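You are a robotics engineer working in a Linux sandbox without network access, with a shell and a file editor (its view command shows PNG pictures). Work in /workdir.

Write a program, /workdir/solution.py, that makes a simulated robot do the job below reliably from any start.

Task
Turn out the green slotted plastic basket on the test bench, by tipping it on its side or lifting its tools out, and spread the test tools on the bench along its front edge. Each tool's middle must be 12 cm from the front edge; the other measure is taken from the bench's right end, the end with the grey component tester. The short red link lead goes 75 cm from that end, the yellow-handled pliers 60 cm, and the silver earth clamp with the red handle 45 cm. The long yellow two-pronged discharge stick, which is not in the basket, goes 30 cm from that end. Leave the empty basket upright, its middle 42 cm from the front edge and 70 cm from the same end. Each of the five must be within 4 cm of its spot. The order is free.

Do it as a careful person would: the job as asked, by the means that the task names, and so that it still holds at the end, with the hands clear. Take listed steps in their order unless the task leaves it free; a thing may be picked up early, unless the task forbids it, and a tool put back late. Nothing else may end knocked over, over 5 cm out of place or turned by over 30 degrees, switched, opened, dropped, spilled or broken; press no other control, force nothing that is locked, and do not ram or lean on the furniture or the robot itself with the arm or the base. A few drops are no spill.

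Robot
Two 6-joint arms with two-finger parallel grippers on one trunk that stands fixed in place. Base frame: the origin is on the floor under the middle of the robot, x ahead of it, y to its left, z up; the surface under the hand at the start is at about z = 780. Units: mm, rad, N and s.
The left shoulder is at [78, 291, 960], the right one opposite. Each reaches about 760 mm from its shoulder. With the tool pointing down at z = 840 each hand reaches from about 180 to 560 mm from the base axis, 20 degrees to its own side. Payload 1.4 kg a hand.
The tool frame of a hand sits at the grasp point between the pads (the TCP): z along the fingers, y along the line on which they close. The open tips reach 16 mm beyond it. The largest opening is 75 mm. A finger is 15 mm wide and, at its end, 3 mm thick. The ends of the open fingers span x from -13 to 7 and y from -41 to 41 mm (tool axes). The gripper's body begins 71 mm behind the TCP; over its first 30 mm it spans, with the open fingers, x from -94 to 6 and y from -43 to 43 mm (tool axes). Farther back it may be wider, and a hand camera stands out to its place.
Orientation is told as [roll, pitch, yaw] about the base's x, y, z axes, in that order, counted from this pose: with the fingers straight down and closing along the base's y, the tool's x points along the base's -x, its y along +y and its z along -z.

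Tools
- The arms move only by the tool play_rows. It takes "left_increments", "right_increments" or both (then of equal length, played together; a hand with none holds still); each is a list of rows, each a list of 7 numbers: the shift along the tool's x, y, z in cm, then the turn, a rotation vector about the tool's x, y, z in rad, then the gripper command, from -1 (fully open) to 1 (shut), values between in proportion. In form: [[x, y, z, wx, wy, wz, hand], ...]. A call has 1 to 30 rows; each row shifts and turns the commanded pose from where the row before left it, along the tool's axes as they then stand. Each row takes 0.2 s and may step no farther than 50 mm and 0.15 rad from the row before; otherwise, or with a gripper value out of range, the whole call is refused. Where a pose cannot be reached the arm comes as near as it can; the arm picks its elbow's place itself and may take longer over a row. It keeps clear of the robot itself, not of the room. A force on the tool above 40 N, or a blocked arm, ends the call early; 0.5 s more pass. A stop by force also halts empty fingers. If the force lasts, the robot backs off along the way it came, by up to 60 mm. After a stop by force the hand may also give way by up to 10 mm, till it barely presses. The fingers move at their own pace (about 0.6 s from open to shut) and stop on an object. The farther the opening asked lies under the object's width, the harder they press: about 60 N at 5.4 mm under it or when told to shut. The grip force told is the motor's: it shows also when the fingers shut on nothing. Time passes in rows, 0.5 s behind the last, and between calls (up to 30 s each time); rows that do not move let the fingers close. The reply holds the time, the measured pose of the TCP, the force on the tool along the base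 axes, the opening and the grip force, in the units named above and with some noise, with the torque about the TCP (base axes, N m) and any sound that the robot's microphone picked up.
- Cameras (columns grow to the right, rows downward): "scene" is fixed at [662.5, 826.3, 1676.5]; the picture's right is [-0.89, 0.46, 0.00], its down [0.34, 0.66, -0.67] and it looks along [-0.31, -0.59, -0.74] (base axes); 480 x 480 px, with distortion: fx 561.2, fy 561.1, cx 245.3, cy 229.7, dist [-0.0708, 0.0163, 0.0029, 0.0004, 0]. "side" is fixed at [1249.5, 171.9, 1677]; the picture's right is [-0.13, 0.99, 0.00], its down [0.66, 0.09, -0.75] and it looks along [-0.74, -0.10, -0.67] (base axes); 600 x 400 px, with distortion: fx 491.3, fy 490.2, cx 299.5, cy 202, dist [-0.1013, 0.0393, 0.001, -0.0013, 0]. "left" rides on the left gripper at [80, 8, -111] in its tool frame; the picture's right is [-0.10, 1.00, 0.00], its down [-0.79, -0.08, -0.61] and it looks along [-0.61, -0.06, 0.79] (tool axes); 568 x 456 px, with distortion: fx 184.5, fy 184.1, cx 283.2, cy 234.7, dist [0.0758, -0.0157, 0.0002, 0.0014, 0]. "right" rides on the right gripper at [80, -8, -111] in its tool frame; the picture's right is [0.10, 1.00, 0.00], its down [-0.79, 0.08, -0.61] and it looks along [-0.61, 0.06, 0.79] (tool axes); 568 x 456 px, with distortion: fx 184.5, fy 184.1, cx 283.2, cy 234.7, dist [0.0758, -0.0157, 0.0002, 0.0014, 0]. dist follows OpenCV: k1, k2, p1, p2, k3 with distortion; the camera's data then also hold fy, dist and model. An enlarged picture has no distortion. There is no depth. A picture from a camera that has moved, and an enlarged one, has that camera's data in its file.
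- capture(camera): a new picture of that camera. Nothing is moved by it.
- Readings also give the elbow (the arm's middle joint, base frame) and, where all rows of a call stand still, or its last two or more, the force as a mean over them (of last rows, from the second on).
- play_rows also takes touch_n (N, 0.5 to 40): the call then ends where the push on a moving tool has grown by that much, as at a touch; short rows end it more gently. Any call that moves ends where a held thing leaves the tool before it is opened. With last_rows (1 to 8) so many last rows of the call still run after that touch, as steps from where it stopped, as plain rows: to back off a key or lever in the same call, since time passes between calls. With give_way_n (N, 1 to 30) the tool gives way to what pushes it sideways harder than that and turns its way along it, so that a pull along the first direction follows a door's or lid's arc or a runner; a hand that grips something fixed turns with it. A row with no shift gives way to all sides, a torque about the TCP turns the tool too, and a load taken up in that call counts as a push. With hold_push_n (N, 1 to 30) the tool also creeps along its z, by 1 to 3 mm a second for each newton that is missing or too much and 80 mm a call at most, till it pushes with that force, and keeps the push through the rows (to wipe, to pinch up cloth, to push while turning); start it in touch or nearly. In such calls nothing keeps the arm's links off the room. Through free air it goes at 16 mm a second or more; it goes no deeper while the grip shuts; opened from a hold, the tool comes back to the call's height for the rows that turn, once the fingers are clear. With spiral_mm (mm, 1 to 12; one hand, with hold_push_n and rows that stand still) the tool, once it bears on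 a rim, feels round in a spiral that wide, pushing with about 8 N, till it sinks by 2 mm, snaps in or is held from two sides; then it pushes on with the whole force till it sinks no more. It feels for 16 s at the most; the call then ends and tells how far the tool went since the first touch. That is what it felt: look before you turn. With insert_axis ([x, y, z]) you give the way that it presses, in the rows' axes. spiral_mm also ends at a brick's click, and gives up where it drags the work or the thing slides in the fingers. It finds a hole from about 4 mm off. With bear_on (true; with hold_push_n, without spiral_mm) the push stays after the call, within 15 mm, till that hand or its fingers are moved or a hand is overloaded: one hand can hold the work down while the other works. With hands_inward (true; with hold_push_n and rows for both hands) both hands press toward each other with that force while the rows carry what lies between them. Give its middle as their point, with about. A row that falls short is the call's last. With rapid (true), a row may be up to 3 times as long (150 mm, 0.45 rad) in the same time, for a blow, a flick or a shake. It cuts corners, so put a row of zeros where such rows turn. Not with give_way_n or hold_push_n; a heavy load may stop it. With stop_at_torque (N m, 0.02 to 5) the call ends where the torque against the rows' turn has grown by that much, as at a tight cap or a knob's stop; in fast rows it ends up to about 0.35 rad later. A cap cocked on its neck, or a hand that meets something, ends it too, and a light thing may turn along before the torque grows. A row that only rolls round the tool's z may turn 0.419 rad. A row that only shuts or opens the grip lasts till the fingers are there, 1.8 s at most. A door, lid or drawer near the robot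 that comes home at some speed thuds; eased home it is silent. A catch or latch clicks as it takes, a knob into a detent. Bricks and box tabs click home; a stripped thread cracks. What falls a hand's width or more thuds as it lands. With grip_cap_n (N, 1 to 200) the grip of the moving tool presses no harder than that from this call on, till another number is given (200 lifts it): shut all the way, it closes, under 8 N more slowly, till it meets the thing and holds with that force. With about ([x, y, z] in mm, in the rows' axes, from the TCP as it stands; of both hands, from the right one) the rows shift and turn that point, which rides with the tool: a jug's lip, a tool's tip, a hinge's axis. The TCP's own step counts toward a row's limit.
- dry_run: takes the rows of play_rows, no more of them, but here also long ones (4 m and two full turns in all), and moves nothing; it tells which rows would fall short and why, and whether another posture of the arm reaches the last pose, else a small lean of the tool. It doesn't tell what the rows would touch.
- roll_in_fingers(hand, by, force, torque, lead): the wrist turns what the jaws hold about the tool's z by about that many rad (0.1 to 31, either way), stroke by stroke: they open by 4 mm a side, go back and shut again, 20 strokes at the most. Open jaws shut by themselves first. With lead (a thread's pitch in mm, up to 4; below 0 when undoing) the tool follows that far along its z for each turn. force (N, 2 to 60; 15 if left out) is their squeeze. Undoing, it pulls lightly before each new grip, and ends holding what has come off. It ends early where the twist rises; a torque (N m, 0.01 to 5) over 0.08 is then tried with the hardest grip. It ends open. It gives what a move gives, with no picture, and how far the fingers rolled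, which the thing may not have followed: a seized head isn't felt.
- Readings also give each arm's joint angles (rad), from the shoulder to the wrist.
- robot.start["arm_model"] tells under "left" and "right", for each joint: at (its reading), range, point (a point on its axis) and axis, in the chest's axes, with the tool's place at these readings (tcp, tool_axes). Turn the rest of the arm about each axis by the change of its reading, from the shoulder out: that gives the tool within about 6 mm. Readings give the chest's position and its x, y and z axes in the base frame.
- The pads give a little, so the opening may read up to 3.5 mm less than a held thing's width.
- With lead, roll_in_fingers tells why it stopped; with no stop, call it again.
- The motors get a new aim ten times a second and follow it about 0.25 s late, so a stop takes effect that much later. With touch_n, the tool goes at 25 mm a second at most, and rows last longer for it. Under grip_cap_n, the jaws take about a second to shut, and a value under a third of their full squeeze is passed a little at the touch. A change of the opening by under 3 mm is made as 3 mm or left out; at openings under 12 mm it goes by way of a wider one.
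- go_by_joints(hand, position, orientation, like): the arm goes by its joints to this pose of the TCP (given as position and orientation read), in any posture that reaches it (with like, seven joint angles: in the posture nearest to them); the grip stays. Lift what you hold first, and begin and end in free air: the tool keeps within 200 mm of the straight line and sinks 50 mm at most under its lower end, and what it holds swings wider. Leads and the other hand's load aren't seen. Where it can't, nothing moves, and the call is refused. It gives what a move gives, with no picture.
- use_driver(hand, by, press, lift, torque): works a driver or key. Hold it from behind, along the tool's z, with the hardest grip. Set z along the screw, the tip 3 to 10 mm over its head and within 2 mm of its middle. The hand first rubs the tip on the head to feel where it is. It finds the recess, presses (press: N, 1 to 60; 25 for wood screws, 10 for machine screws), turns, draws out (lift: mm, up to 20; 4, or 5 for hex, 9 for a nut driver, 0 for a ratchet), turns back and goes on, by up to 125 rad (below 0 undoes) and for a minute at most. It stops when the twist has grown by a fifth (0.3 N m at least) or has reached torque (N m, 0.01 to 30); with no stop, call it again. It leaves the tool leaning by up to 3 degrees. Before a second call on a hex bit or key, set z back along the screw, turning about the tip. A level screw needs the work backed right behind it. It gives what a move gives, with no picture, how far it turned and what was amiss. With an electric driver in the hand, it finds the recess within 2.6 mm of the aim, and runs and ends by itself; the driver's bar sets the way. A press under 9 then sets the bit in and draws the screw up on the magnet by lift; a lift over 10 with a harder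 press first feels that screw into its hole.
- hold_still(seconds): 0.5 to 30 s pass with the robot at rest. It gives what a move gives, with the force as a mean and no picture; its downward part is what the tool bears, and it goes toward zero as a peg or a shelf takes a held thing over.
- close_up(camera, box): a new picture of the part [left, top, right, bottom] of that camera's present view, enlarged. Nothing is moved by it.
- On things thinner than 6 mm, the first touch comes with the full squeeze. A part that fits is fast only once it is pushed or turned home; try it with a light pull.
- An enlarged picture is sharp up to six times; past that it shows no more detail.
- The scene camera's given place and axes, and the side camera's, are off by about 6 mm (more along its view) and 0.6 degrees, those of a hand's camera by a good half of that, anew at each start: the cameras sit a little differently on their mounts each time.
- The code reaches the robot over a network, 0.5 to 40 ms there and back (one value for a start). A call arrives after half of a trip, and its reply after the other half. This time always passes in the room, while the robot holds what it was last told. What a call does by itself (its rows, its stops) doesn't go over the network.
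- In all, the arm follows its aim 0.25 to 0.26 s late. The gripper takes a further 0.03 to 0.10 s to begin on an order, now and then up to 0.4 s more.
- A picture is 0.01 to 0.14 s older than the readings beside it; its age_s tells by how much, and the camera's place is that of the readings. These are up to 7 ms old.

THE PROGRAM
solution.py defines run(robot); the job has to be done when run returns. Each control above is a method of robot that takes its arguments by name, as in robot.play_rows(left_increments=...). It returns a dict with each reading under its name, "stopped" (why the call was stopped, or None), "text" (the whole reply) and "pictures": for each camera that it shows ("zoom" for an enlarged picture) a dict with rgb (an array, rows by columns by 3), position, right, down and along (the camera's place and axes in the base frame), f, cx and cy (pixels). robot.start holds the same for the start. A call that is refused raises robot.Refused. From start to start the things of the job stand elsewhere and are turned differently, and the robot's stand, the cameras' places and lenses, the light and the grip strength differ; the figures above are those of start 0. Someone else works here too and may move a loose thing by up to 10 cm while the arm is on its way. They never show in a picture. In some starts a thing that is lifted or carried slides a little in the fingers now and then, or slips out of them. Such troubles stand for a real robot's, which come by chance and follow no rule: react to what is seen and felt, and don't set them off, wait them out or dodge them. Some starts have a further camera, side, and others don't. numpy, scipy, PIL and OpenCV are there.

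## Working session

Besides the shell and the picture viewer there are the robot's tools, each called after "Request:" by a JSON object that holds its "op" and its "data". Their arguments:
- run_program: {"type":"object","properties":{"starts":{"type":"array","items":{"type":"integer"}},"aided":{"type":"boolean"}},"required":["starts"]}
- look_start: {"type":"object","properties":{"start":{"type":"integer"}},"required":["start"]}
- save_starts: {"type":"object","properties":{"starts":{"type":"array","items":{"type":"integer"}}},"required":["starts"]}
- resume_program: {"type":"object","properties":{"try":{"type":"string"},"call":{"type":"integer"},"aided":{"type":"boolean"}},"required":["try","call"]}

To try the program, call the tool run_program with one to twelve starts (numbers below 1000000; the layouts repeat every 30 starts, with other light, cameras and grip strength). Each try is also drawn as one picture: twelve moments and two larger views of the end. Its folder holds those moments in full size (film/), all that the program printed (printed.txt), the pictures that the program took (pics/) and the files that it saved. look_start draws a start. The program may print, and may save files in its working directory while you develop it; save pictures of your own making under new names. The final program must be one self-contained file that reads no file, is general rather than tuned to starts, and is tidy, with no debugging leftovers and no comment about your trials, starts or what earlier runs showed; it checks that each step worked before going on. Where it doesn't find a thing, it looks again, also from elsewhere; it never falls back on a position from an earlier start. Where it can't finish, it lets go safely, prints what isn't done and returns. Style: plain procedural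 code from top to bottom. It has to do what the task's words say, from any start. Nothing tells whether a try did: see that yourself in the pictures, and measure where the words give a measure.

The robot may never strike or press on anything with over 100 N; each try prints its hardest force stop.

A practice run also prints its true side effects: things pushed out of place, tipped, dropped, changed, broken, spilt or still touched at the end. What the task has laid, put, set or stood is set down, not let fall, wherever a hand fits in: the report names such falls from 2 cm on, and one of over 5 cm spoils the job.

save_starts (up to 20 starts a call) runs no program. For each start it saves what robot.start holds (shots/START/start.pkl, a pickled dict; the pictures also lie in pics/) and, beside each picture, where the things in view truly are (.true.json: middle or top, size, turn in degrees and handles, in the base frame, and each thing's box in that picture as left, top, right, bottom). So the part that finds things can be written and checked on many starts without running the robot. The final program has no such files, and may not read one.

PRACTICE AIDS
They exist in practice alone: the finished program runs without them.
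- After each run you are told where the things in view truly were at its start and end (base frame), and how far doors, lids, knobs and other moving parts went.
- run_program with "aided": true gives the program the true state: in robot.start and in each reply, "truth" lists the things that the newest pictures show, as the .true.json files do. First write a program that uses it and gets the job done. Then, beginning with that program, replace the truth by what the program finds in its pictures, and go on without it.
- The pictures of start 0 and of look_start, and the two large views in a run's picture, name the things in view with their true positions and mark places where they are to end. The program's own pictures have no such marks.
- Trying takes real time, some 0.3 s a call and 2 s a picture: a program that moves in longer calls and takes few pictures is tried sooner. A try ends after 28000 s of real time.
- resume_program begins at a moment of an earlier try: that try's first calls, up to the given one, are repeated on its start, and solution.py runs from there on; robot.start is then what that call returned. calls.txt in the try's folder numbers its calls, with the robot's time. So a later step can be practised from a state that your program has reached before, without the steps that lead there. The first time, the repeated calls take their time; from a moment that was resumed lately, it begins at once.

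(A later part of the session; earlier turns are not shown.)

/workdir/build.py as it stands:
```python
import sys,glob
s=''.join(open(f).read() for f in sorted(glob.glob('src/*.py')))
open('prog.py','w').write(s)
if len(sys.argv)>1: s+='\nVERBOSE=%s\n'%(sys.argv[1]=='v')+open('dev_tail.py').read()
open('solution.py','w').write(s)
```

```bash
cd /workdir && cat src/e_plan.py src/f_steps.py
```

```text
# ---------------------------------------------------------------- planning

def obstacles(job, name):
    """Points on the robot's plate, the bench's rim and the things that stay behind when the named one is moved."""
    going = [name] + (contents(job) if name == BASKET else [])
    return np.vstack([ROBOT_PLATE, job["rim"]] + [to_base(pose, body_points(other))
                                                  for other, pose in job["things"].items() if other not in going])


def hand_clearance(poses, openings, points, straddled=False):
    """For each pose of a hand, how near its fingers or its camera come to the points; below zero they overlap.

    Only points that are to be straddled may lie between the fingers.
    """
    points = points[cKDTree(poses[:, :2]).query(points[:, :2])[0] < 170]
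    x, y, z = np.moveaxis(to_local(poses, points), -1, 0)
    thickness, back = (np.interp(z + TIP, FINGER[:, 0], FINGER[:, column]) for column in (1, 2))
    outward = np.abs(y) - np.reshape(openings, (-1, 1)) / 2
    beside = np.maximum(outward - thickness, -outward) if straddled else outward - thickness
    fingers = np.max([-8 - x, 0.7 * (x - back), beside, -z - TIP], axis=0)
    camera = np.sqrt((x + 85) ** 2 + y ** 2 + (z - 111) ** 2) - 40
    return (np.minimum(fingers, camera) - 0.05 * np.maximum(z, 0)).min(axis=1, initial=100)


def shortfall(clearance, wanted, scale):
    return (np.maximum(wanted - clearance, 0) / scale) ** 2


def plan_grasps(job, name, hands):
    """Ways to take a thing where it lies, the best first. Ways that have failed before come later."""
    thing = job["things"][name]
    points = np.vstack([obstacles(job, name), job["clutter"]])
    own = to_base(thing, body_points(name))
    if name == BASKET:
        points = np.vstack([points] + [to_base(job["things"][tool], body_points(tool)) for tool in contents(job)])
    floor = BENCH_Z + 3 * (name in contents(job))
    rolls = (0,) if name == BASKET else (-0.3, -0.2, -0.1, 0, 0.1, 0.2, 0.3)
    roll, gap = np.array(list(itertools.product(rolls, (5, 8, 12, 18)))).T
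    plans = []
    for hand, grip, flip, pitch in itertools.product(hands, GRIPS[name], (0, np.pi), np.arange(-0.6, 0.61, 0.15)):
        point, turn, width, extra = grip
        opening = width + 2 * gap
        contact = to_base(np.r_[thing[:5], 0], [point])[0]
        poses = np.c_[np.tile(np.r_[contact, thing[3] + turn + flip, pitch], (len(roll), 1)), roll]
        poses[:, :3] = to_base(poses, [(0, 0, TIP / 2)])[:, 0]
        # A leaning hand meets the floor with one corner first, and then bites less deep.
        corner = to_base(poses, [(0, 0, -TIP)])[:, 0, 2] - (opening / 2 + 3) * np.abs(roll) - 8 * abs(pitch)
        rise = np.maximum(floor - corner, 0)
        poses[:, 2] += rise
        usable = in_reach(hand, poses + (0, 0, 25, 0, 0, 0), 0.15) & (opening < OPEN + 1)
        if not usable.any():
            continue
        clearance = np.minimum(hand_clearance(poses, opening, points), hand_clearance(poses, opening, own, True))
        way = (name, hand, point, flip)
        cost = (extra + (pitch / 0.35) ** 2 + (roll / 0.12) ** 2 + (rise / 4) ** 2 + 30 / gap
                + shortfall(clearance, 8, 5) + 0.3 * abs(wrap(poses[0, 3] - job["aim"][hand][3]))
                + 2.5 * job["failures"].count(way))
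        cost = np.where(usable & (clearance > -12), cost, np.inf)
        best = cost.argmin()
        hold = backed_off(np.r_[point, turn + flip, pitch - thing[4] * np.cos(turn + flip), 0], TIP / 2)
        if cost[best] < np.inf:
            plans.append({"hand": hand, "way": way, "grasp": poses[best], "hold": hold + (0, 0, rise[best], 0, 0, 0),
                          "width": width, "opening": opening[best], "cost": cost[best]})
    return sorted(plans, key=lambda plan: plan["cost"])


def plan_release(job, name, plan, places, costs):
    """The best (cost, pose of the thing, pose of the hand) for setting a held thing down at one of the places."""
    yaws = np.arange(24) * np.pi / 12
    poses = np.array([(*place, BENCH_Z + REST_HEIGHT[name], yaw, 0, 0) for place in places for yaw in yaws])
    hands = np.c_[to_base(poses, [plan["hold"][:3]])[:, 0], poses[:, 3:] + plan["hold"][3:]]
    askew = np.cos(poses[:, 3]) if name == BASKET else np.sin(poses[:, 3])
    cost = np.repeat(costs, len(yaws)) + 3 * askew ** 2
    usable = in_reach(plan["hand"], hands + (0, 0, 12, 0, 0, 0), 0.12)
    if not usable.any():
        return np.inf, None, None
    poses, hands, cost = poses[usable], hands[usable], cost[usable]
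    outline = to_base(poses, body_points(name)[::5])[..., :2]
    solid = obstacles(job, name)
    kept_free = [(x + along, y, 0) for other, (x, y) in job["spots"].items() if other not in (name, BASKET)
                 for along in range(-60, 61, 10)]
    for points, wanted, least in ((solid, 28, 5), (job["clutter"], 25, -1), (np.array(kept_free), 60, -1)):
        if len(points):
            clearance = cKDTree(points[:, :2]).query(outline, distance_upper_bound=wanted)[0].min(axis=1)
            cost += np.where(clearance > least, shortfall(clearance, wanted, wanted / 4), np.inf)
    best = np.argsort(cost)[:150]
    clearance = hand_clearance(hands[best], plan["width"] + 20, np.vstack([solid, job["clutter"]]))
    cost = cost[best] + shortfall(clearance, 15, 5)
    return cost.min(), poses[best[cost.argmin()]], hands[best[cost.argmin()]]


def plan_move(job, name, hands, goal, stopover):
    """The best way to take a thing and set it down at the goal; with a stopover allowed, else at a free place
    on the way there. Returns None if there is none."""
    grasps = plan_grasps(job, name, hands)
    around = level_grid((-16, -16), (17, 17), 8, 0).reshape(-1, 3)[:, :2]
    choices = [(goal + around, (around ** 2).sum(axis=1) / 80)]
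    if stopover:
        wide = level_grid((-60, -240), (201, 241), 40, 0).reshape(-1, 3)[:, :2]
        choices.append((goal + wide, np.linalg.norm(wide, axis=1) / 15))
    for places, costs in choices:
        best = {"total": 60}
        for plan in grasps:
            if plan["cost"] < best["total"]:
                cost, pose, release = plan_release(job, name, plan, places, costs)
                if plan["cost"] + cost < best["total"]:
                    best = dict(plan, total=plan["cost"] + cost, pose=pose, release=release)
        if "hand" in best:
            return best
    return None


def plan_way(job, name, plan):
    """Poses that lift a held thing clear and carry it, no higher than needed, to just over its release."""
    hand = plan["hand"]
    load = np.vstack([to_local(plan["hold"], body_points(name)[::3]), [(0, 0, -TIP), (50, 0, 20), (105, 0, 45)]])
    others = cKDTree(np.vstack([obstacles(job, name), job["clutter"]]))
    poses = arc(hand, plan["grasp"], plan["release"], 20)
    lifts = []
    for pose in poses:
        for lift in range(130, 20, -10):
            points = to_base(reachable(hand, pose + (0, 0, lift - 10, 0, 0, 0)), load)
            if lift == 30 or points[:, 2].min() < BENCH_Z + 5 or others.query(points)[0].min() < 22:
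                lifts.append(lift)
                break
    lifts = np.maximum.accumulate(np.r_[lifts[0], lifts[:-1]][::-1].clip(lifts[::-1]))[::-1]
    return [reachable(hand, pose + (0, 0, lift, 0, 0, 0)) for pose, lift in zip(poses, lifts)]


# ---------------------------------------------------------------- the job

def as_read(job, pose):
    """The reading at which the hand, with its measured error, truly has this pose."""
    return leaned(pose, [-job["error"][0], -job["error"][1], 0]) - (0, 0, job["error"][2], 0, 0, 0)


def line_up(job, name, goal, stopover):
    """Fly over a thing, see it from there and plan its move. Returns the plan, or None."""
    things = job["things"]
    plan = plan_move(job, name, HANDS, goal, stopover)
    for _ in range(3):
        if plan is None:
            return None
        hand, yaw = plan["hand"], plan["grasp"][3]
        in_view = [BASKET] + contents(job) if name == BASKET or name in contents(job) else [name]
        above = things[in_view[0]]
        fly(job, hand, np.r_[above[:2], LOOK_Z, yaw, 0, 0])
        job["error"] = np.zeros(3)
        beside = [BASKET] if BASKET in things and apart(things[BASKET], above) < 190 else []
        found = look(job, hand, in_view + beside, 150)
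        for needed in (in_view[0], name):
            if needed not in found:
                del things[needed]
                return None
        plan = plan_move(job, name, [hand], goal, stopover)
        if plan and apart(things[in_view[0]], above) < 40 and abs(wrap(plan["grasp"][3] - yaw)) < 0.5:
            break
    return plan


def take(job, name, plan):
    """Go down round a thing, correcting on a close look, and shut the hand. Returns whether it holds the thing."""
    hand, things = plan["hand"], job["things"]

    def stage(distance):
        return reachable(hand, backed_off(as_read(job, plan["grasp"]), distance))

    go(job, hand, [reachable(hand, at_height(stage(72), LOOK_Z)), stage(72)], plan["opening"], pace=25)
    if not steer(job, hand, stage(52)):
        return False
    if name != BASKET:
        before = things[name]
        if name not in look(job, hand, [name], 110):
            return False
        if apart(before, things[name]) > 25 or abs(wrap(things[name][3] - before[3])) > 0.25:
            return False
        plan["grasp"] = moved_along(plan["grasp"], before, things[name])
    # The fingers pass the basket's rim narrowed, and spread only inside it.
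    narrowed = max(plan["opening"] - 18 * (name in contents(job)), 16)
    for distance, opening in ((40, narrowed), (29, narrowed), (27, plan["opening"]), (14, None), (4, None)):
        if not steer(job, hand, stage(distance), opening) and distance > 4:
            return False
    depth = stage(0)[2]
    on_support = plan["grasp"][2] - TIP < BENCH_Z + 14
    lower(job, hand, depth - 14 * on_support)
    if where(job, hand)[2] > depth + 13:
        return False
    set_opening(job, hand, 0)
    if 0.6 * plan["width"] - 2.4 < opening_of(job, hand) < plan["width"] + 5:
        return True
    set_opening(job, hand, plan["opening"])
    return False


def deliver(job, name, plan):
    """Carry the held thing over, lower it until it rests and let go. Returns whether it stayed in the hand."""
    hand, things = plan["hand"], job["things"]
    held = opening_of(job, hand)
    way = np.array([as_read(job, pose) for pose in plan_way(job, name, plan)])
    eased = as_read(job, plan["grasp"]) + (0, 0, 15, 0, 0, 0)
    if name in contents(job):
        inward = things[BASKET][:2] - things[name][:2]
        inward *= 6 / max(np.linalg.norm(inward), 6)
        eased[:2] += inward
        way[0, :2] += inward
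    arrived = go(job, hand, [reachable(hand, eased), reachable(hand, way[0])], pace=15)
    if arrived:
        sag = np.clip(job["aim"][hand][2] - where(job, hand)[2] - 4, 0, 25)
        way[:, 2] += np.linspace(sag, 0, len(way))
        arrived = go(job, hand, [reachable(hand, pose) for pose in way], pace=25)
    if arrived and opening_of(job, hand) > 0.5 * held:
        steer(job, hand, plan["release"] + (0, 0, 18, 0, 0, 0))
    if opening_of(job, hand) > 0.5 * held:
        lower(job, hand, plan["release"][2] - 25)
    kept = opening_of(job, hand) > 0.5 * held
    set_opening(job, hand, plan["width"] + 20)
    note(job, name, moved_along(plan["pose"], plan["release"], at_height(where(job, hand), plan["release"][2])))
    return kept and arrived


def move(job, name, goal, stopover):
    """One try at moving a thing. Returns whether a way to do it was found."""
    surveyed = job["things"][name]
    plan = line_up(job, name, goal, stopover)
    if plan and take(job, name, plan):
        # Near the goal, how the hand's view differs from the fixed camera's holds for the goal too.
        if apart(surveyed, goal) < 60 and apart(surveyed, job["things"][name]) < 55:
            plan["release"][:2] += job["things"][name][:2] - surveyed[:2]
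        job["pile"].sort(key=name.__eq__)
        deliver(job, name, plan)
    elif plan:
        job["failures"].append(plan["way"])
    return plan is not None


def miss(job, name):
    """How far a thing lies from its spot."""
    if name not in job["things"] or name in contents(job):
        return np.inf
    return apart(job["things"][name], job["spots"][name])


def do_job(job):
    """Work through the things until each is seen at its spot or has had its share of tries."""
    tries = dict.fromkeys(TOOLS + [BASKET], 0)
    while True:
        park(job)
        seen = survey(job)
        for name in [BASKET] + TOOLS:
            if name not in seen + contents(job) and tries[name] < TRIES and not search(job, name):
                tries[name] += 3
        park(job)
        waiting = [name for name in tries if miss(job, name) > GOOD_ENOUGH + 2 * tries[name] and tries[name] < TRIES]
        if not waiting:
            return
        name = min(waiting, key=lambda other: TRIES if other == BASKET else tries[other] // 3)
        tries[name] += 1
        if name in job["things"]:
            planned = move(job, name, job["spots"][name], name not in contents(job))
            if name in contents(job) and (not planned or tries[name] == TRIES // 2):
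                park(job)
                move(job, BASKET, job["working spot"], True)


def new_job(robot):
    pictures = robot.start["pictures"]
    job = {"robot": robot, "reading": robot.start, "things": {}, "pile": TOOLS[::-1], "error": np.zeros(3),
           "failures": [],
           "grip": dict.fromkeys(HANDS, -1.0), "fixed": [name for name in ("scene", "side") if name in pictures],
           "gains": {name: white_gains(picture["rgb"]) for name, picture in pictures.items()}}
    job["aim"] = {hand: where(job, hand) for hand in HANDS}
    job["mount"] = {camera: np.zeros(3) for camera in job["fixed"]}
    for hand in HANDS:
        view = make_view(pictures[hand], job["gains"][hand])
        job["mount"][hand] = camera_offset(view, where(job, hand), opening_of(job, hand))
    return job


def let_go(job):
    """Set down whatever a hand still holds, and take both hands clear."""
    for hand in HANDS:
        job["aim"][hand] = where(job, hand)
        if job["grip"][hand] == 1:
            lower(job, hand, BENCH_Z)
            set_opening(job, hand, opening_of(job, hand) + 20)
    park(job)


def run(robot):
    job = new_job(robot)
    try:
        park(job)
        align_cameras(job)
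        if not find_spots(job):
            print("Not done: the bench's front edge and right end were not found, so nothing was moved.")
            return
        do_job(job)
    except robot.Refused as refusal:
        print("Not done: the robot refused a call:", refusal)
        let_go(job)
        return
    for name in SPOTS:
        if name not in job["things"]:
            print(f"Not done: the {name} was not found.")
        elif name in contents(job):
            print(f"Not done: the {name} is still in the basket.")
        else:
            verdict = "Done" if miss(job, name) < ALLOWED else "Not done"
            print(f"{verdict}: the {name} lies {miss(job, name):.0f} mm from its spot.")
```

```bash
cd /workdir && python3 build.py v && cat dev_tail.py && cat res.py show.py
```

```text
# ---------------------------------------------------------------- practice logging
import pickle, time, traceback
np.set_printoptions(precision=2, suppress=True, linewidth=220)
_LOG = []; _T = {}; _J = {}
import builtins, io
_TXT = io.StringIO()
def print(*a, **k):
    builtins.print(*a, **k, file=_TXT)
    line = " ".join(str(x) for x in a)
    if line.startswith(("Done", "Not done", "Traceback", "SEARCH")) or "FAILED" in line or "!!" in line: builtins.print(line[:1500 if line.startswith("Trace") else 170])
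_NAMES = {BASKET: "mesh basket"}
def _truth(name):
    t = _T.get(_NAMES.get(name, name))
    return t and (t["centre"], t["yaw"], t["tilt"])
def _p(pose):
    return None if pose is None else "(%.0f %.0f %.0f | %.0f %.0f %.0f)" % (*pose[:3], *np.degrees(pose[3:]))
def _wrap(fname, after=None, before=None):
    f = globals()[fname]
    def g(*a, **k):
        if before: before(*a, **k)
        t = time.process_time(); r = f(*a, **k)
        if after: after(r, time.process_time() - t, *a, **k)
        return r
    globals()[fname] = g
class _Robot:
    def __init__(s, r): s.r = r; s.start = r.start; s.Refused = r.Refused; s.n = 0
    def __getattr__(s, name):
        def f(**k):
            s.n += 1
            r = getattr(s.r, name)(**k)
            for t in r.get("truth") or []: _T[t["name"]] = t
            if name == "play_rows" and (r["stopped"] or "out of reach" in r["text"] or "sound" in r["text"].lower() or "heard" in r["text"].lower()):
                print("   !! call", s.n, r["stopped"], [l for l in r["text"].split("\n") if not l.startswith(("left_", "right_", "chest", "clock", "left joints", "right joints"))])
            return r
        return f
def _go(r, t, job, hand, poses, opening=None, pace=45):
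    if VERBOSE: print("     go#%d" % job["robot"].n, hand, _p(where(job, hand)), "lag", (where(job, hand) - job["aim"][hand])[:3].round(1), "F", job["reading"][hand + "_force"], "open", opening_of(job, hand))
def _tool(r, t, view, name, low, high, last, beneath=(), floor=BENCH_Z):
    near = bool(view["position"][2] < 1300); kind = "near" if near else "zoom" if view["lens"][0, 0] > 800 else "full"
    print("    find#%d" % _J["job"]["robot"].n, name, kind, r and (_p(r[0]), round(float(r[1]), 2)), "true", _truth(name))
    _LOG.append(("tool", _J["job"]["robot"].n, name, np.array(low), np.array(high), near, r, _truth(name), _small(view), last, beneath, floor))
def _basket(r, t, view, *a):
    print("    find#%d basket" % _J["job"]["robot"].n, "near" if a else "full", r and (_p(r[0]), r[1]), "true", _truth(BASKET))
    _LOG.append(("basket", _J["job"]["robot"].n, a, r, _truth(BASKET), _small(view)))
_PICS = {}
def _small(view):
    key = id(view["image"]); _J[key] = view["image"]
    if key not in _PICS: _PICS[key] = cv2.imencode(".png", np.clip(view["image"] * 200, 0, 255).astype(np.uint8))[1]
    return dict(png=_PICS[key], position=view["position"], axes=view["axes"], lens=view["lens"], seen=np.packbits(view["seen"]))
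def _plan(r, t, job, name, *a):
    print("  plan", name, r and (r["hand"], "grasp", _p(r["grasp"]), "open", r["opening"], "cost %.1f total %.1f" % (r["cost"], r["total"]), "thing", _p(r["pose"]), "release", _p(r["release"])), "%.1fs" % t)
    _LOG.append(("plan", name, {k: pickle.loads(pickle.dumps(v)) for k, v in job.items() if k not in ("robot", "reading")}, a, r))
_wrap("go", _go); _wrap("find_tool", _tool); _wrap("find_basket", _basket); _wrap("plan_move", _plan)
_wrap("new_job", lambda r, t, *a: (_J.update(job=r), print("mounts", r["mount"])))
_wrap("align_cameras", lambda r, t, job: print("aligned", job["fixed"], job["mount"]))
_wrap("find_spots", lambda r, t, job: print("spots", job.get("spots")))
_wrap("survey", lambda r, t, job: print("survey #%d t=%.0f" % (job["robot"].n, job["reading"]["clock"]), r, "clutter", len(job["clutter"]), {n: round(float(min(miss(job, n), 9999))) for n in SPOTS}))
_wrap("search", lambda r, t, job, name: print("SEARCH", name, r))
_wrap("lower", lambda r, t, job, hand, z: print("  lower#%d to %.0f touched" % (job["robot"].n, z), r, _p(where(job, hand))))
_wrap("take", lambda r, t, job, name, plan: print("  take#%d" % job["robot"].n, name, "OK" if r else "FAILED", "opening", opening_of(job, plan["hand"]), "at", _p(where(job, plan["hand"])), "wanted", _p(as_read(job, plan["grasp"]))))
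_wrap("deliver", lambda r, t, job, name, plan: print("  deliver#%d" % job["robot"].n, name, "OK" if r else "FAILED"))
_wrap("plan_way", lambda r, t, job, name, plan: print("  way z", [int(p[2]) for p in r], "%.1fs" % t))
_run = run
def run(robot):
    for t in robot.start.get("truth") or []: _T[t["name"]] = t
    _LOG.clear(); _TXT.seek(0); _TXT.truncate(); _PICS.clear()
    try: _run(_Robot(robot))
    except Exception: print(traceback.format_exc())
    pickle.dump(_LOG, open("log.pkl", "wb")); open("log.txt", "w").write(_TXT.getvalue())
import sys,re,glob
for f in sorted(glob.glob(f'runs/{int(sys.argv[1]):03d}_*/log.txt')):
    t=open(f).read()
    print(f.split('/')[1],'takes',len(re.findall('take#',t)),'failed',len(re.findall('take#.*FAILED',t)),[m[:6]+':'+o for m,o in re.findall(r'take#\d+ (?:discharge |link |earth )?(\w+) OK opening (\S+)',t)])
import sys,re,glob
run,st=sys.argv[1].split(':'); rng=[tuple(map(int,a.split('-'))) for a in sys.argv[2:] if a[0].isdigit()]
nogo='-g' in sys.argv
n=0
for l in open(f'runs/{int(run):03d}_start{st}/log.txt'):
    m=re.search(r'#(\d+)|call (\d+)',l)
    if m: n=int(m.group(1) or m.group(2))
    if any(a<=n<=b for a,b in rng):
        if nogo and ' go#' in l: continue
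        l=re.sub(r"np\.float64|array|['\[\],]|\.0(?=[,\]])|discharge |earth |link ","",l.strip()); l=re.sub(r' +',' ',l)
        print(l[:190])
```

Request:
{"op": "run_program", "data": {"starts": [16,5,2,4,6,8], "aided": true}}

```text
start 16: the program ran to its end; ended at 465 s after 227 calls; force stops 1, the hardest at 40 N; side effects: fuse b was pushed out of place; picture: runs/010_start16/film.png
truly, at the start (base frame, mm): link lead middle [416.0, 101.0, 814.0], turned -2.0 degrees; test bench front strip top [280.0, 10.0, 780.0], turned -90.0 degrees; pliers middle [425.0, 99.0, 791.0], turned -90.0 degrees; earth clamp middle [373.0, 100.0, 794.0], turned -90.0 degrees; discharge stick middle [607.0, 9.0, 792.0], turned 24.0 degrees; mesh basket middle [413.0, 100.0, 810.0], turned -90.0 degrees; test bench top [570.0, -50.0, 780.0], turned -90.0 degrees; earth clamp jaw middle [373.0, 100.0, 809.0], turned to -0.0 degrees (shut 0.0, open 17.0); fuse middle [503.0, -120.0, 787.0], turned -80.0 degrees; fuse middle [498.0, -200.0, 787.0], turned -98.0 degrees; transistor module middle [583.0, -140.0, 794.0], turned -90.0 degrees; relay middle [513.0, -300.0, 791.0], turned -90.0 degrees; bridge rectifier middle [573.0, -240.0, 790.0], turned -80.0 degrees
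truly, at the end (base frame, mm): link lead middle [268.0, 202.0, 788.0], turned -137.0 degrees; test bench front strip top [280.0, 10.0, 780.0], turned -90.0 degrees; pliers middle [270.0, 44.0, 788.0], turned -68.0 degrees; earth clamp middle [266.0, -90.0, 791.0], turned -2.0 degrees; discharge stick middle [677.0, -8.0, 792.0], turned 24.0 degrees; mesh basket middle [573.0, 153.0, 810.0], turned -77.0 degrees; test bench top [570.0, -50.0, 780.0], turned -90.0 degrees; terminal block middle [240.0, 600.0, 792.0], turned -65.0 degrees; test probe middle [255.0, 774.0, 787.0], turned -85.0 degrees; test probe middle [315.0, 774.0, 787.0], turned -85.0 degrees; scope probe middle [418.0, 694.0, 787.0], turned -82.0 degrees
truly, parts that move: earth clamp jaw turns from 0 (shut) to 17 (open) degrees: -0 at the start, -0 to -0 on the way, -0 at the end; box fan rotor turns from 0 (shut) to 360 (open) degrees: 0 at the start, 0 to 0 on the way, 0 at the end; component tester test button slides from 0 (shut) to 4 (open) mm: -0 at the start, -0 to -0 on the way, -0 at the end
ht hand out of reach, approached as far as the arm can: row 27 (row 27: the arm is stretched; short by 5.0 mm and 0.052 rad)']
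   !! call 32 None ['right hand out of reach, approached as far as the arm can: row 1 (row 1: the arm is stretched; short by 8.0 mm and 0.122 rad)']
  take#36 discharge stick FAILED opening 61.0 at (642 -164 850 | 29 -75 -11) wanted (616 -36 798 | 30 -34 0)
   !! call 38 stopped in row 20 (right hand): the force on the tool passed its limit at 40 N (the readings are from after the stop); the commanded pose is now the measure
   !! call 138 None ['right hand out of reach, approached as far as the arm can: row 27 (row 27: the arm is stretched; short by 6.0 mm and 0.087 rad)', 'stops so far: 1, 
   !! call 139 None ['right hand out of reach, approached as far as the arm can: row 1 (row 1: the arm is stretched; short by 9.0 mm and 0.105 rad)', 'stops so far: 1, th
   !! call 150 None ['right hand out of reach, approached as far as the arm can: row 27 (row 27: the arm is stretched; short by 6.0 mm and 0.052 rad)', 'stops so far: 1, 
   !! call 151 None ['right hand out of reach, approached as far as the arm can: row 1 (row 1: the arm is stretched; short by 9.0 mm and 0.122 rad)', 'stops so far: 1, th
   !! call 162 None ['right hand out of reach, approached as far as the arm can: row 26 (row 26: the arm is stretched; short by 6.0 mm and 0.052 rad)', 'stops so far: 1, 
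   !! call 163 None ['right hand out of reach, approached as far as the arm can: row 1 (row 1: the arm is stretched; short by 9.0 mm and 0.122 rad)', 'stops so far: 1, th
   !! call 174 None ['right hand out of reach, approached as far as the arm can: row 27 (row 27: the arm is stretched; short by 4.0 mm and 0.052 rad)', 'stops so far: 1, 
   !! call 175 None ['right hand out of reach, approached as far as the arm can: row 1 (row 1: the arm is stretched; short by 9.0 mm and 0.122 rad)', 'stops so far: 1, th
   !! call 186 None ['right hand out of reach, approached as far as the arm can: row 27 (row 27: the arm is stretched; short by 5.0 mm and 0.07 rad)', 'stops so far: 1, t
   !! call 187 None ['right hand out of reach, approached as far as the arm can: row 1 (row 1: the arm is stretched; short by 9.0 mm and 0.122 rad)', 'stops so far: 1, th
Not done: the discharge stick lies 465 mm from its spot.
Done: the link lead lies 6 mm from its spot.
Done: the earth clamp lies 3 mm from its spot.
Done: the pliers lies 12 mm from its spot.
Done: the basket lies 3 mm from its spot.

start 5: the program ran to its end; ended at 300 s after 172 calls; force stops 0; side effects: none; picture: runs/010_start5/film.png
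truly, at the start (base frame, mm): link lead middle [453.0, 129.0, 814.0], turned -2.0 degrees; test bench front strip top [280.0, 60.0, 780.0], turned -90.0 degrees; pliers middle [462.0, 127.0, 791.0], turned -90.0 degrees; earth clamp middle [410.0, 128.0, 794.0], turned -90.0 degrees; discharge stick middle [417.0, -213.0, 792.0], turned -93.0 degrees; mesh basket middle [450.0, 128.0, 810.0], turned -90.0 degrees; test bench top [570.0, 0.0, 780.0], turned -90.0 degrees; earth clamp jaw middle [410.0, 128.0, 809.0], turned to -0.0 degrees (shut 0.0, open 17.0); fuse middle [540.0, -92.0, 787.0], turned -80.0 degrees; fuse middle [535.0, -172.0, 787.0], turned -98.0 degrees; relay middle [550.0, -272.0, 791.0], turned -90.0 degrees; transistor module middle [620.0, -112.0, 794.0], turned -90.0 degrees; bridge rectifier middle [610.0, -212.0, 790.0], turned -80.0 degrees
truly, at the end (base frame, mm): link lead middle [269.0, 243.0, 788.0], turned -122.0 degrees; test bench front strip top [280.0, 60.0, 780.0], turned -90.0 degrees; pliers middle [258.0, 93.0, 788.0], turned -156.0 degrees; earth clamp middle [261.0, -48.0, 791.0], turned 1.0 degrees; discharge stick middle [274.0, -203.0, 792.0], turned 41.0 degrees; mesh basket middle [574.0, 196.0, 810.0], turned 89.0 degrees; test bench top [570.0, 0.0, 780.0], turned -90.0 degrees; terminal block middle [240.0, 650.0, 792.0], turned -65.0 degrees; test probe middle [255.0, 824.0, 787.0], turned -85.0 degrees; test probe middle [315.0, 824.0, 787.0], turned -85.0 degrees; scope probe middle [418.0, 744.0, 787.0], turned -82.0 degrees
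truly, parts that move: earth clamp jaw turns from 0 (shut) to 17 (open) degrees: -0 at the start, -0 to -0 on the way, -0 at the end; component tester test button slides from 0 (shut) to 4 (open) mm: -0 at the start, -0 to -0 on the way, -0 at the end
Done: the discharge stick lies 10 mm from its spot.
Done: the link lead lies 6 mm from its spot.
Done: the earth clamp lies 6 mm from its spot.
Done: the pliers lies 13 mm from its spot.
Done: the basket lies 5 mm from its spot.

start 2: the program ran to its end; ended at 278 s after 178 calls; force stops 0; side effects: none; picture: runs/010_start2/film.png
truly, at the start (base frame, mm): link lead middle [503.0, 221.0, 814.0], turned -2.0 degrees; test bench front strip top [330.0, 10.0, 780.0], turned -90.0 degrees; pliers middle [512.0, 219.0, 791.0], turned -90.0 degrees; earth clamp middle [460.0, 220.0, 794.0], turned -90.0 degrees; discharge stick middle [479.0, 12.0, 792.0], turned -60.0 degrees; mesh basket middle [500.0, 220.0, 810.0], turned -90.0 degrees; test bench top [620.0, -50.0, 780.0], turned -90.0 degrees; earth clamp jaw middle [460.0, 220.0, 809.0], turned to -0.0 degrees (shut 0.0, open 17.0); fuse middle [585.0, -80.0, 787.0], turned -98.0 degrees; fuse middle [590.0, 0.0, 787.0], turned -80.0 degrees; relay middle [600.0, -180.0, 791.0], turned -90.0 degrees; terminal block middle [290.0, 600.0, 792.0], turned -65.0 degrees; bridge rectifier middle [660.0, -120.0, 790.0], turned -80.0 degrees; transistor module middle [670.0, -20.0, 794.0], turned -90.0 degrees
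truly, at the end (base frame, mm): link lead middle [310.0, 193.0, 788.0], turned 25.0 degrees; test bench front strip top [330.0, 10.0, 780.0], turned -90.0 degrees; pliers middle [313.0, 47.0, 788.0], turned 168.0 degrees; earth clamp middle [316.0, -110.0, 791.0], turned 174.0 degrees; discharge stick middle [326.0, -265.0, 792.0], turned 3.0 degrees; mesh basket middle [609.0, 151.0, 810.0], turned -95.0 degrees; test bench top [620.0, -50.0, 780.0], turned -90.0 degrees; terminal block middle [290.0, 600.0, 792.0], turned -65.0 degrees; test probe middle [305.0, 774.0, 787.0], turned -85.0 degrees; test probe middle [365.0, 774.0, 787.0], turned -85.0 degrees; scope probe middle [468.0, 694.0, 787.0], turned -82.0 degrees
truly, parts that move: earth clamp jaw turns from 0 (shut) to 17 (open) degrees: -0 at the start, -0 to 1.3 on the way, -0 at the end
Done: the discharge stick lies 11 mm from its spot.
Done: the link lead lies 9 mm from its spot.
Done: the earth clamp lies 3 mm from its spot.
Done: the pliers lies 10 mm from its spot.
Done: the basket lies 7 mm from its spot.

start 4: the program ran to its end; ended at 502 s after 240 calls; force stops 0; side effects: none; picture: runs/010_start4/film.png
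truly, at the start (base frame, mm): link lead middle [503.0, 225.0, 814.0], turned -2.0 degrees; test bench front strip top [330.0, 10.0, 780.0], turned -90.0 degrees; pliers middle [512.0, 223.0, 791.0], turned -90.0 degrees; earth clamp middle [460.0, 224.0, 794.0], turned -90.0 degrees; discharge stick middle [496.0, -85.0, 792.0], turned -73.0 degrees; mesh basket middle [500.0, 224.0, 810.0], turned -90.0 degrees; test bench top [620.0, -50.0, 780.0], turned -90.0 degrees; earth clamp jaw middle [460.0, 224.0, 809.0], turned to -0.0 degrees (shut 0.0, open 17.0); fuse middle [585.0, -76.0, 787.0], turned -98.0 degrees; fuse middle [590.0, 4.0, 787.0], turned -80.0 degrees; terminal block middle [290.0, 600.0, 792.0], turned -65.0 degrees; relay middle [600.0, -176.0, 791.0], turned -90.0 degrees; bridge rectifier middle [660.0, -116.0, 790.0], turned -80.0 degrees; transistor module middle [670.0, -16.0, 794.0], turned -90.0 degrees
truly, at the end (base frame, mm): link lead middle [328.0, 219.0, 788.0], turned -1.0 degrees; test bench front strip top [330.0, 10.0, 780.0], turned -90.0 degrees; pliers middle [333.0, 74.0, 788.0], turned 173.0 degrees; earth clamp middle [337.0, -80.0, 791.0], turned 180.0 degrees; discharge stick middle [342.0, -236.0, 792.0], turned 1.0 degrees; mesh basket middle [633.0, 179.0, 810.0], turned -91.0 degrees; test bench top [620.0, -50.0, 780.0], turned -90.0 degrees; terminal block middle [290.0, 600.0, 792.0], turned -65.0 degrees; test probe middle [305.0, 774.0, 787.0], turned -85.0 degrees; test probe middle [365.0, 774.0, 787.0], turned -85.0 degrees; scope probe middle [468.0, 694.0, 787.0], turned -82.0 degrees
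truly, parts that move: earth clamp jaw turns from 0 (shut) to 17 (open) degrees: -0 at the start, -0 to -0 on the way, -0 at the end; component tester test button slides from 0 (shut) to 4 (open) mm: -0 at the start, -0 to -0 on the way, -0 at the end
SEARCH pliers True
SEARCH pliers True
SEARCH pliers True
Done: the discharge stick lies 10 mm from its spot.
Done: the link lead lies 10 mm from its spot.
Done: the earth clamp lies 6 mm from its spot.
Done: the pliers lies 9 mm from its spot.
Done: the basket lies 11 mm from its spot.

start 6: the program ran to its end; ended at 271 s after 172 calls; force stops 0; side effects: none; picture: runs/010_start6/film.png
truly, at the start (base frame, mm): link lead middle [553.0, 233.0, 814.0], turned -2.0 degrees; test bench front strip top [380.0, 10.0, 780.0], turned -90.0 degrees; pliers middle [562.0, 231.0, 791.0], turned -90.0 degrees; earth clamp middle [510.0, 232.0, 794.0], turned -90.0 degrees; discharge stick middle [554.0, -193.0, 792.0], turned -78.0 degrees; mesh basket middle [550.0, 232.0, 810.0], turned -90.0 degrees; test bench top [670.0, -50.0, 780.0], turned -90.0 degrees; terminal block middle [340.0, 600.0, 792.0], turned -65.0 degrees; test probe middle [355.0, 774.0, 787.0], turned -85.0 degrees; test probe middle [415.0, 774.0, 787.0], turned -85.0 degrees; scope probe middle [518.0, 694.0, 787.0], turned -82.0 degrees; earth clamp jaw middle [510.0, 232.0, 809.0], turned to -0.0 degrees (shut 0.0, open 17.0); fuse middle [635.0, -68.0, 787.0], turned -98.0 degrees; fuse middle [640.0, 12.0, 787.0], turned -80.0 degrees
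truly, at the end (base frame, mm): link lead middle [366.0, 200.0, 788.0], turned 2.0 degrees; test bench front strip top [380.0, 10.0, 780.0], turned -90.0 degrees; pliers middle [367.0, 47.0, 788.0], turned 176.0 degrees; earth clamp middle [368.0, -100.0, 791.0], turned -178.0 degrees; discharge stick middle [373.0, -249.0, 792.0], turned 2.0 degrees; mesh basket middle [667.0, 155.0, 810.0], turned -88.0 degrees; test bench top [670.0, -50.0, 780.0], turned -90.0 degrees; terminal block middle [340.0, 600.0, 792.0], turned -65.0 degrees; test probe middle [355.0, 774.0, 787.0], turned -85.0 degrees; test probe middle [415.0, 774.0, 787.0], turned -85.0 degrees
truly, parts that move: earth clamp jaw turns from 0 (shut) to 17 (open) degrees: -0 at the start, -0 to -0 on the way, -0 at the end
Done: the discharge stick lies 4 mm from its spot.
Done: the link lead lies 5 mm from its spot.
Done: the earth clamp lies 2 mm from its spot.
Done: the pliers lies 4 mm from its spot.
Done: the basket lies 6 mm from its spot.

start 8: the program ran to its end; ended at 902 s after 399 calls; force stops 0; side effects: none; picture: runs/010_start8/film.png
truly, at the start (base frame, mm): link lead middle [465.0, 201.0, 814.0], turned -2.0 degrees; test bench front strip top [330.0, 110.0, 780.0], turned -90.0 degrees; pliers middle [474.0, 199.0, 791.0], turned -90.0 degrees; earth clamp middle [422.0, 200.0, 794.0], turned -90.0 degrees; discharge stick middle [485.0, 43.0, 792.0], turned -1.0 degrees; mesh basket middle [462.0, 200.0, 810.0], turned -90.0 degrees; test bench top [620.0, 50.0, 780.0], turned -90.0 degrees; earth clamp jaw middle [422.0, 200.0, 809.0], turned to -0.0 degrees (shut 0.0, open 17.0); fuse middle [552.0, -20.0, 787.0], turned -80.0 degrees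; fuse middle [547.0, -100.0, 787.0], turned -98.0 degrees; relay middle [562.0, -200.0, 791.0], turned -90.0 degrees; transistor module middle [632.0, -40.0, 794.0], turned -90.0 degrees; bridge rectifier middle [622.0, -140.0, 790.0], turned -80.0 degrees
truly, at the end (base frame, mm): link lead middle [319.0, 306.0, 788.0], turned 19.0 degrees; test bench front strip top [330.0, 110.0, 780.0], turned -90.0 degrees; pliers middle [314.0, 149.0, 788.0], turned 40.0 degrees; earth clamp middle [319.0, -2.0, 791.0], turned -178.0 degrees; discharge stick middle [322.0, -150.0, 792.0], turned -4.0 degrees; mesh basket middle [614.0, 262.0, 810.0], turned -89.0 degrees; test bench top [620.0, 50.0, 780.0], turned -90.0 degrees; terminal block middle [290.0, 700.0, 792.0], turned -65.0 degrees; test probe middle [305.0, 874.0, 787.0], turned -85.0 degrees; test probe middle [365.0, 874.0, 787.0], turned -85.0 degrees
truly, parts that move: earth clamp jaw turns from 0 (shut) to 17 (open) degrees: -0 at the start, -0 to -0 on the way, -0 at the end; component tester test button slides from 0 (shut) to 4 (open) mm: -0 at the start, -0 to -0 on the way, -0 at the end
  take#17 discharge stick FAILED opening 49.0 at (460 46 854 | -2 -9 0) wanted (468 46 799 | -2 -9 0)
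SEARCH pliers True
SEARCH pliers True
SEARCH pliers True
SEARCH pliers True
SEARCH pliers True
SEARCH pliers True
SEARCH pliers True
SEARCH pliers True
Done: the discharge stick lies 4 mm from its spot.
Done: the link lead lies 6 mm from its spot.
Done: the earth clamp lies 4 mm from its spot.
Not done: the pliers was not found.
Done: the basket lies 9 mm from its spot.
```

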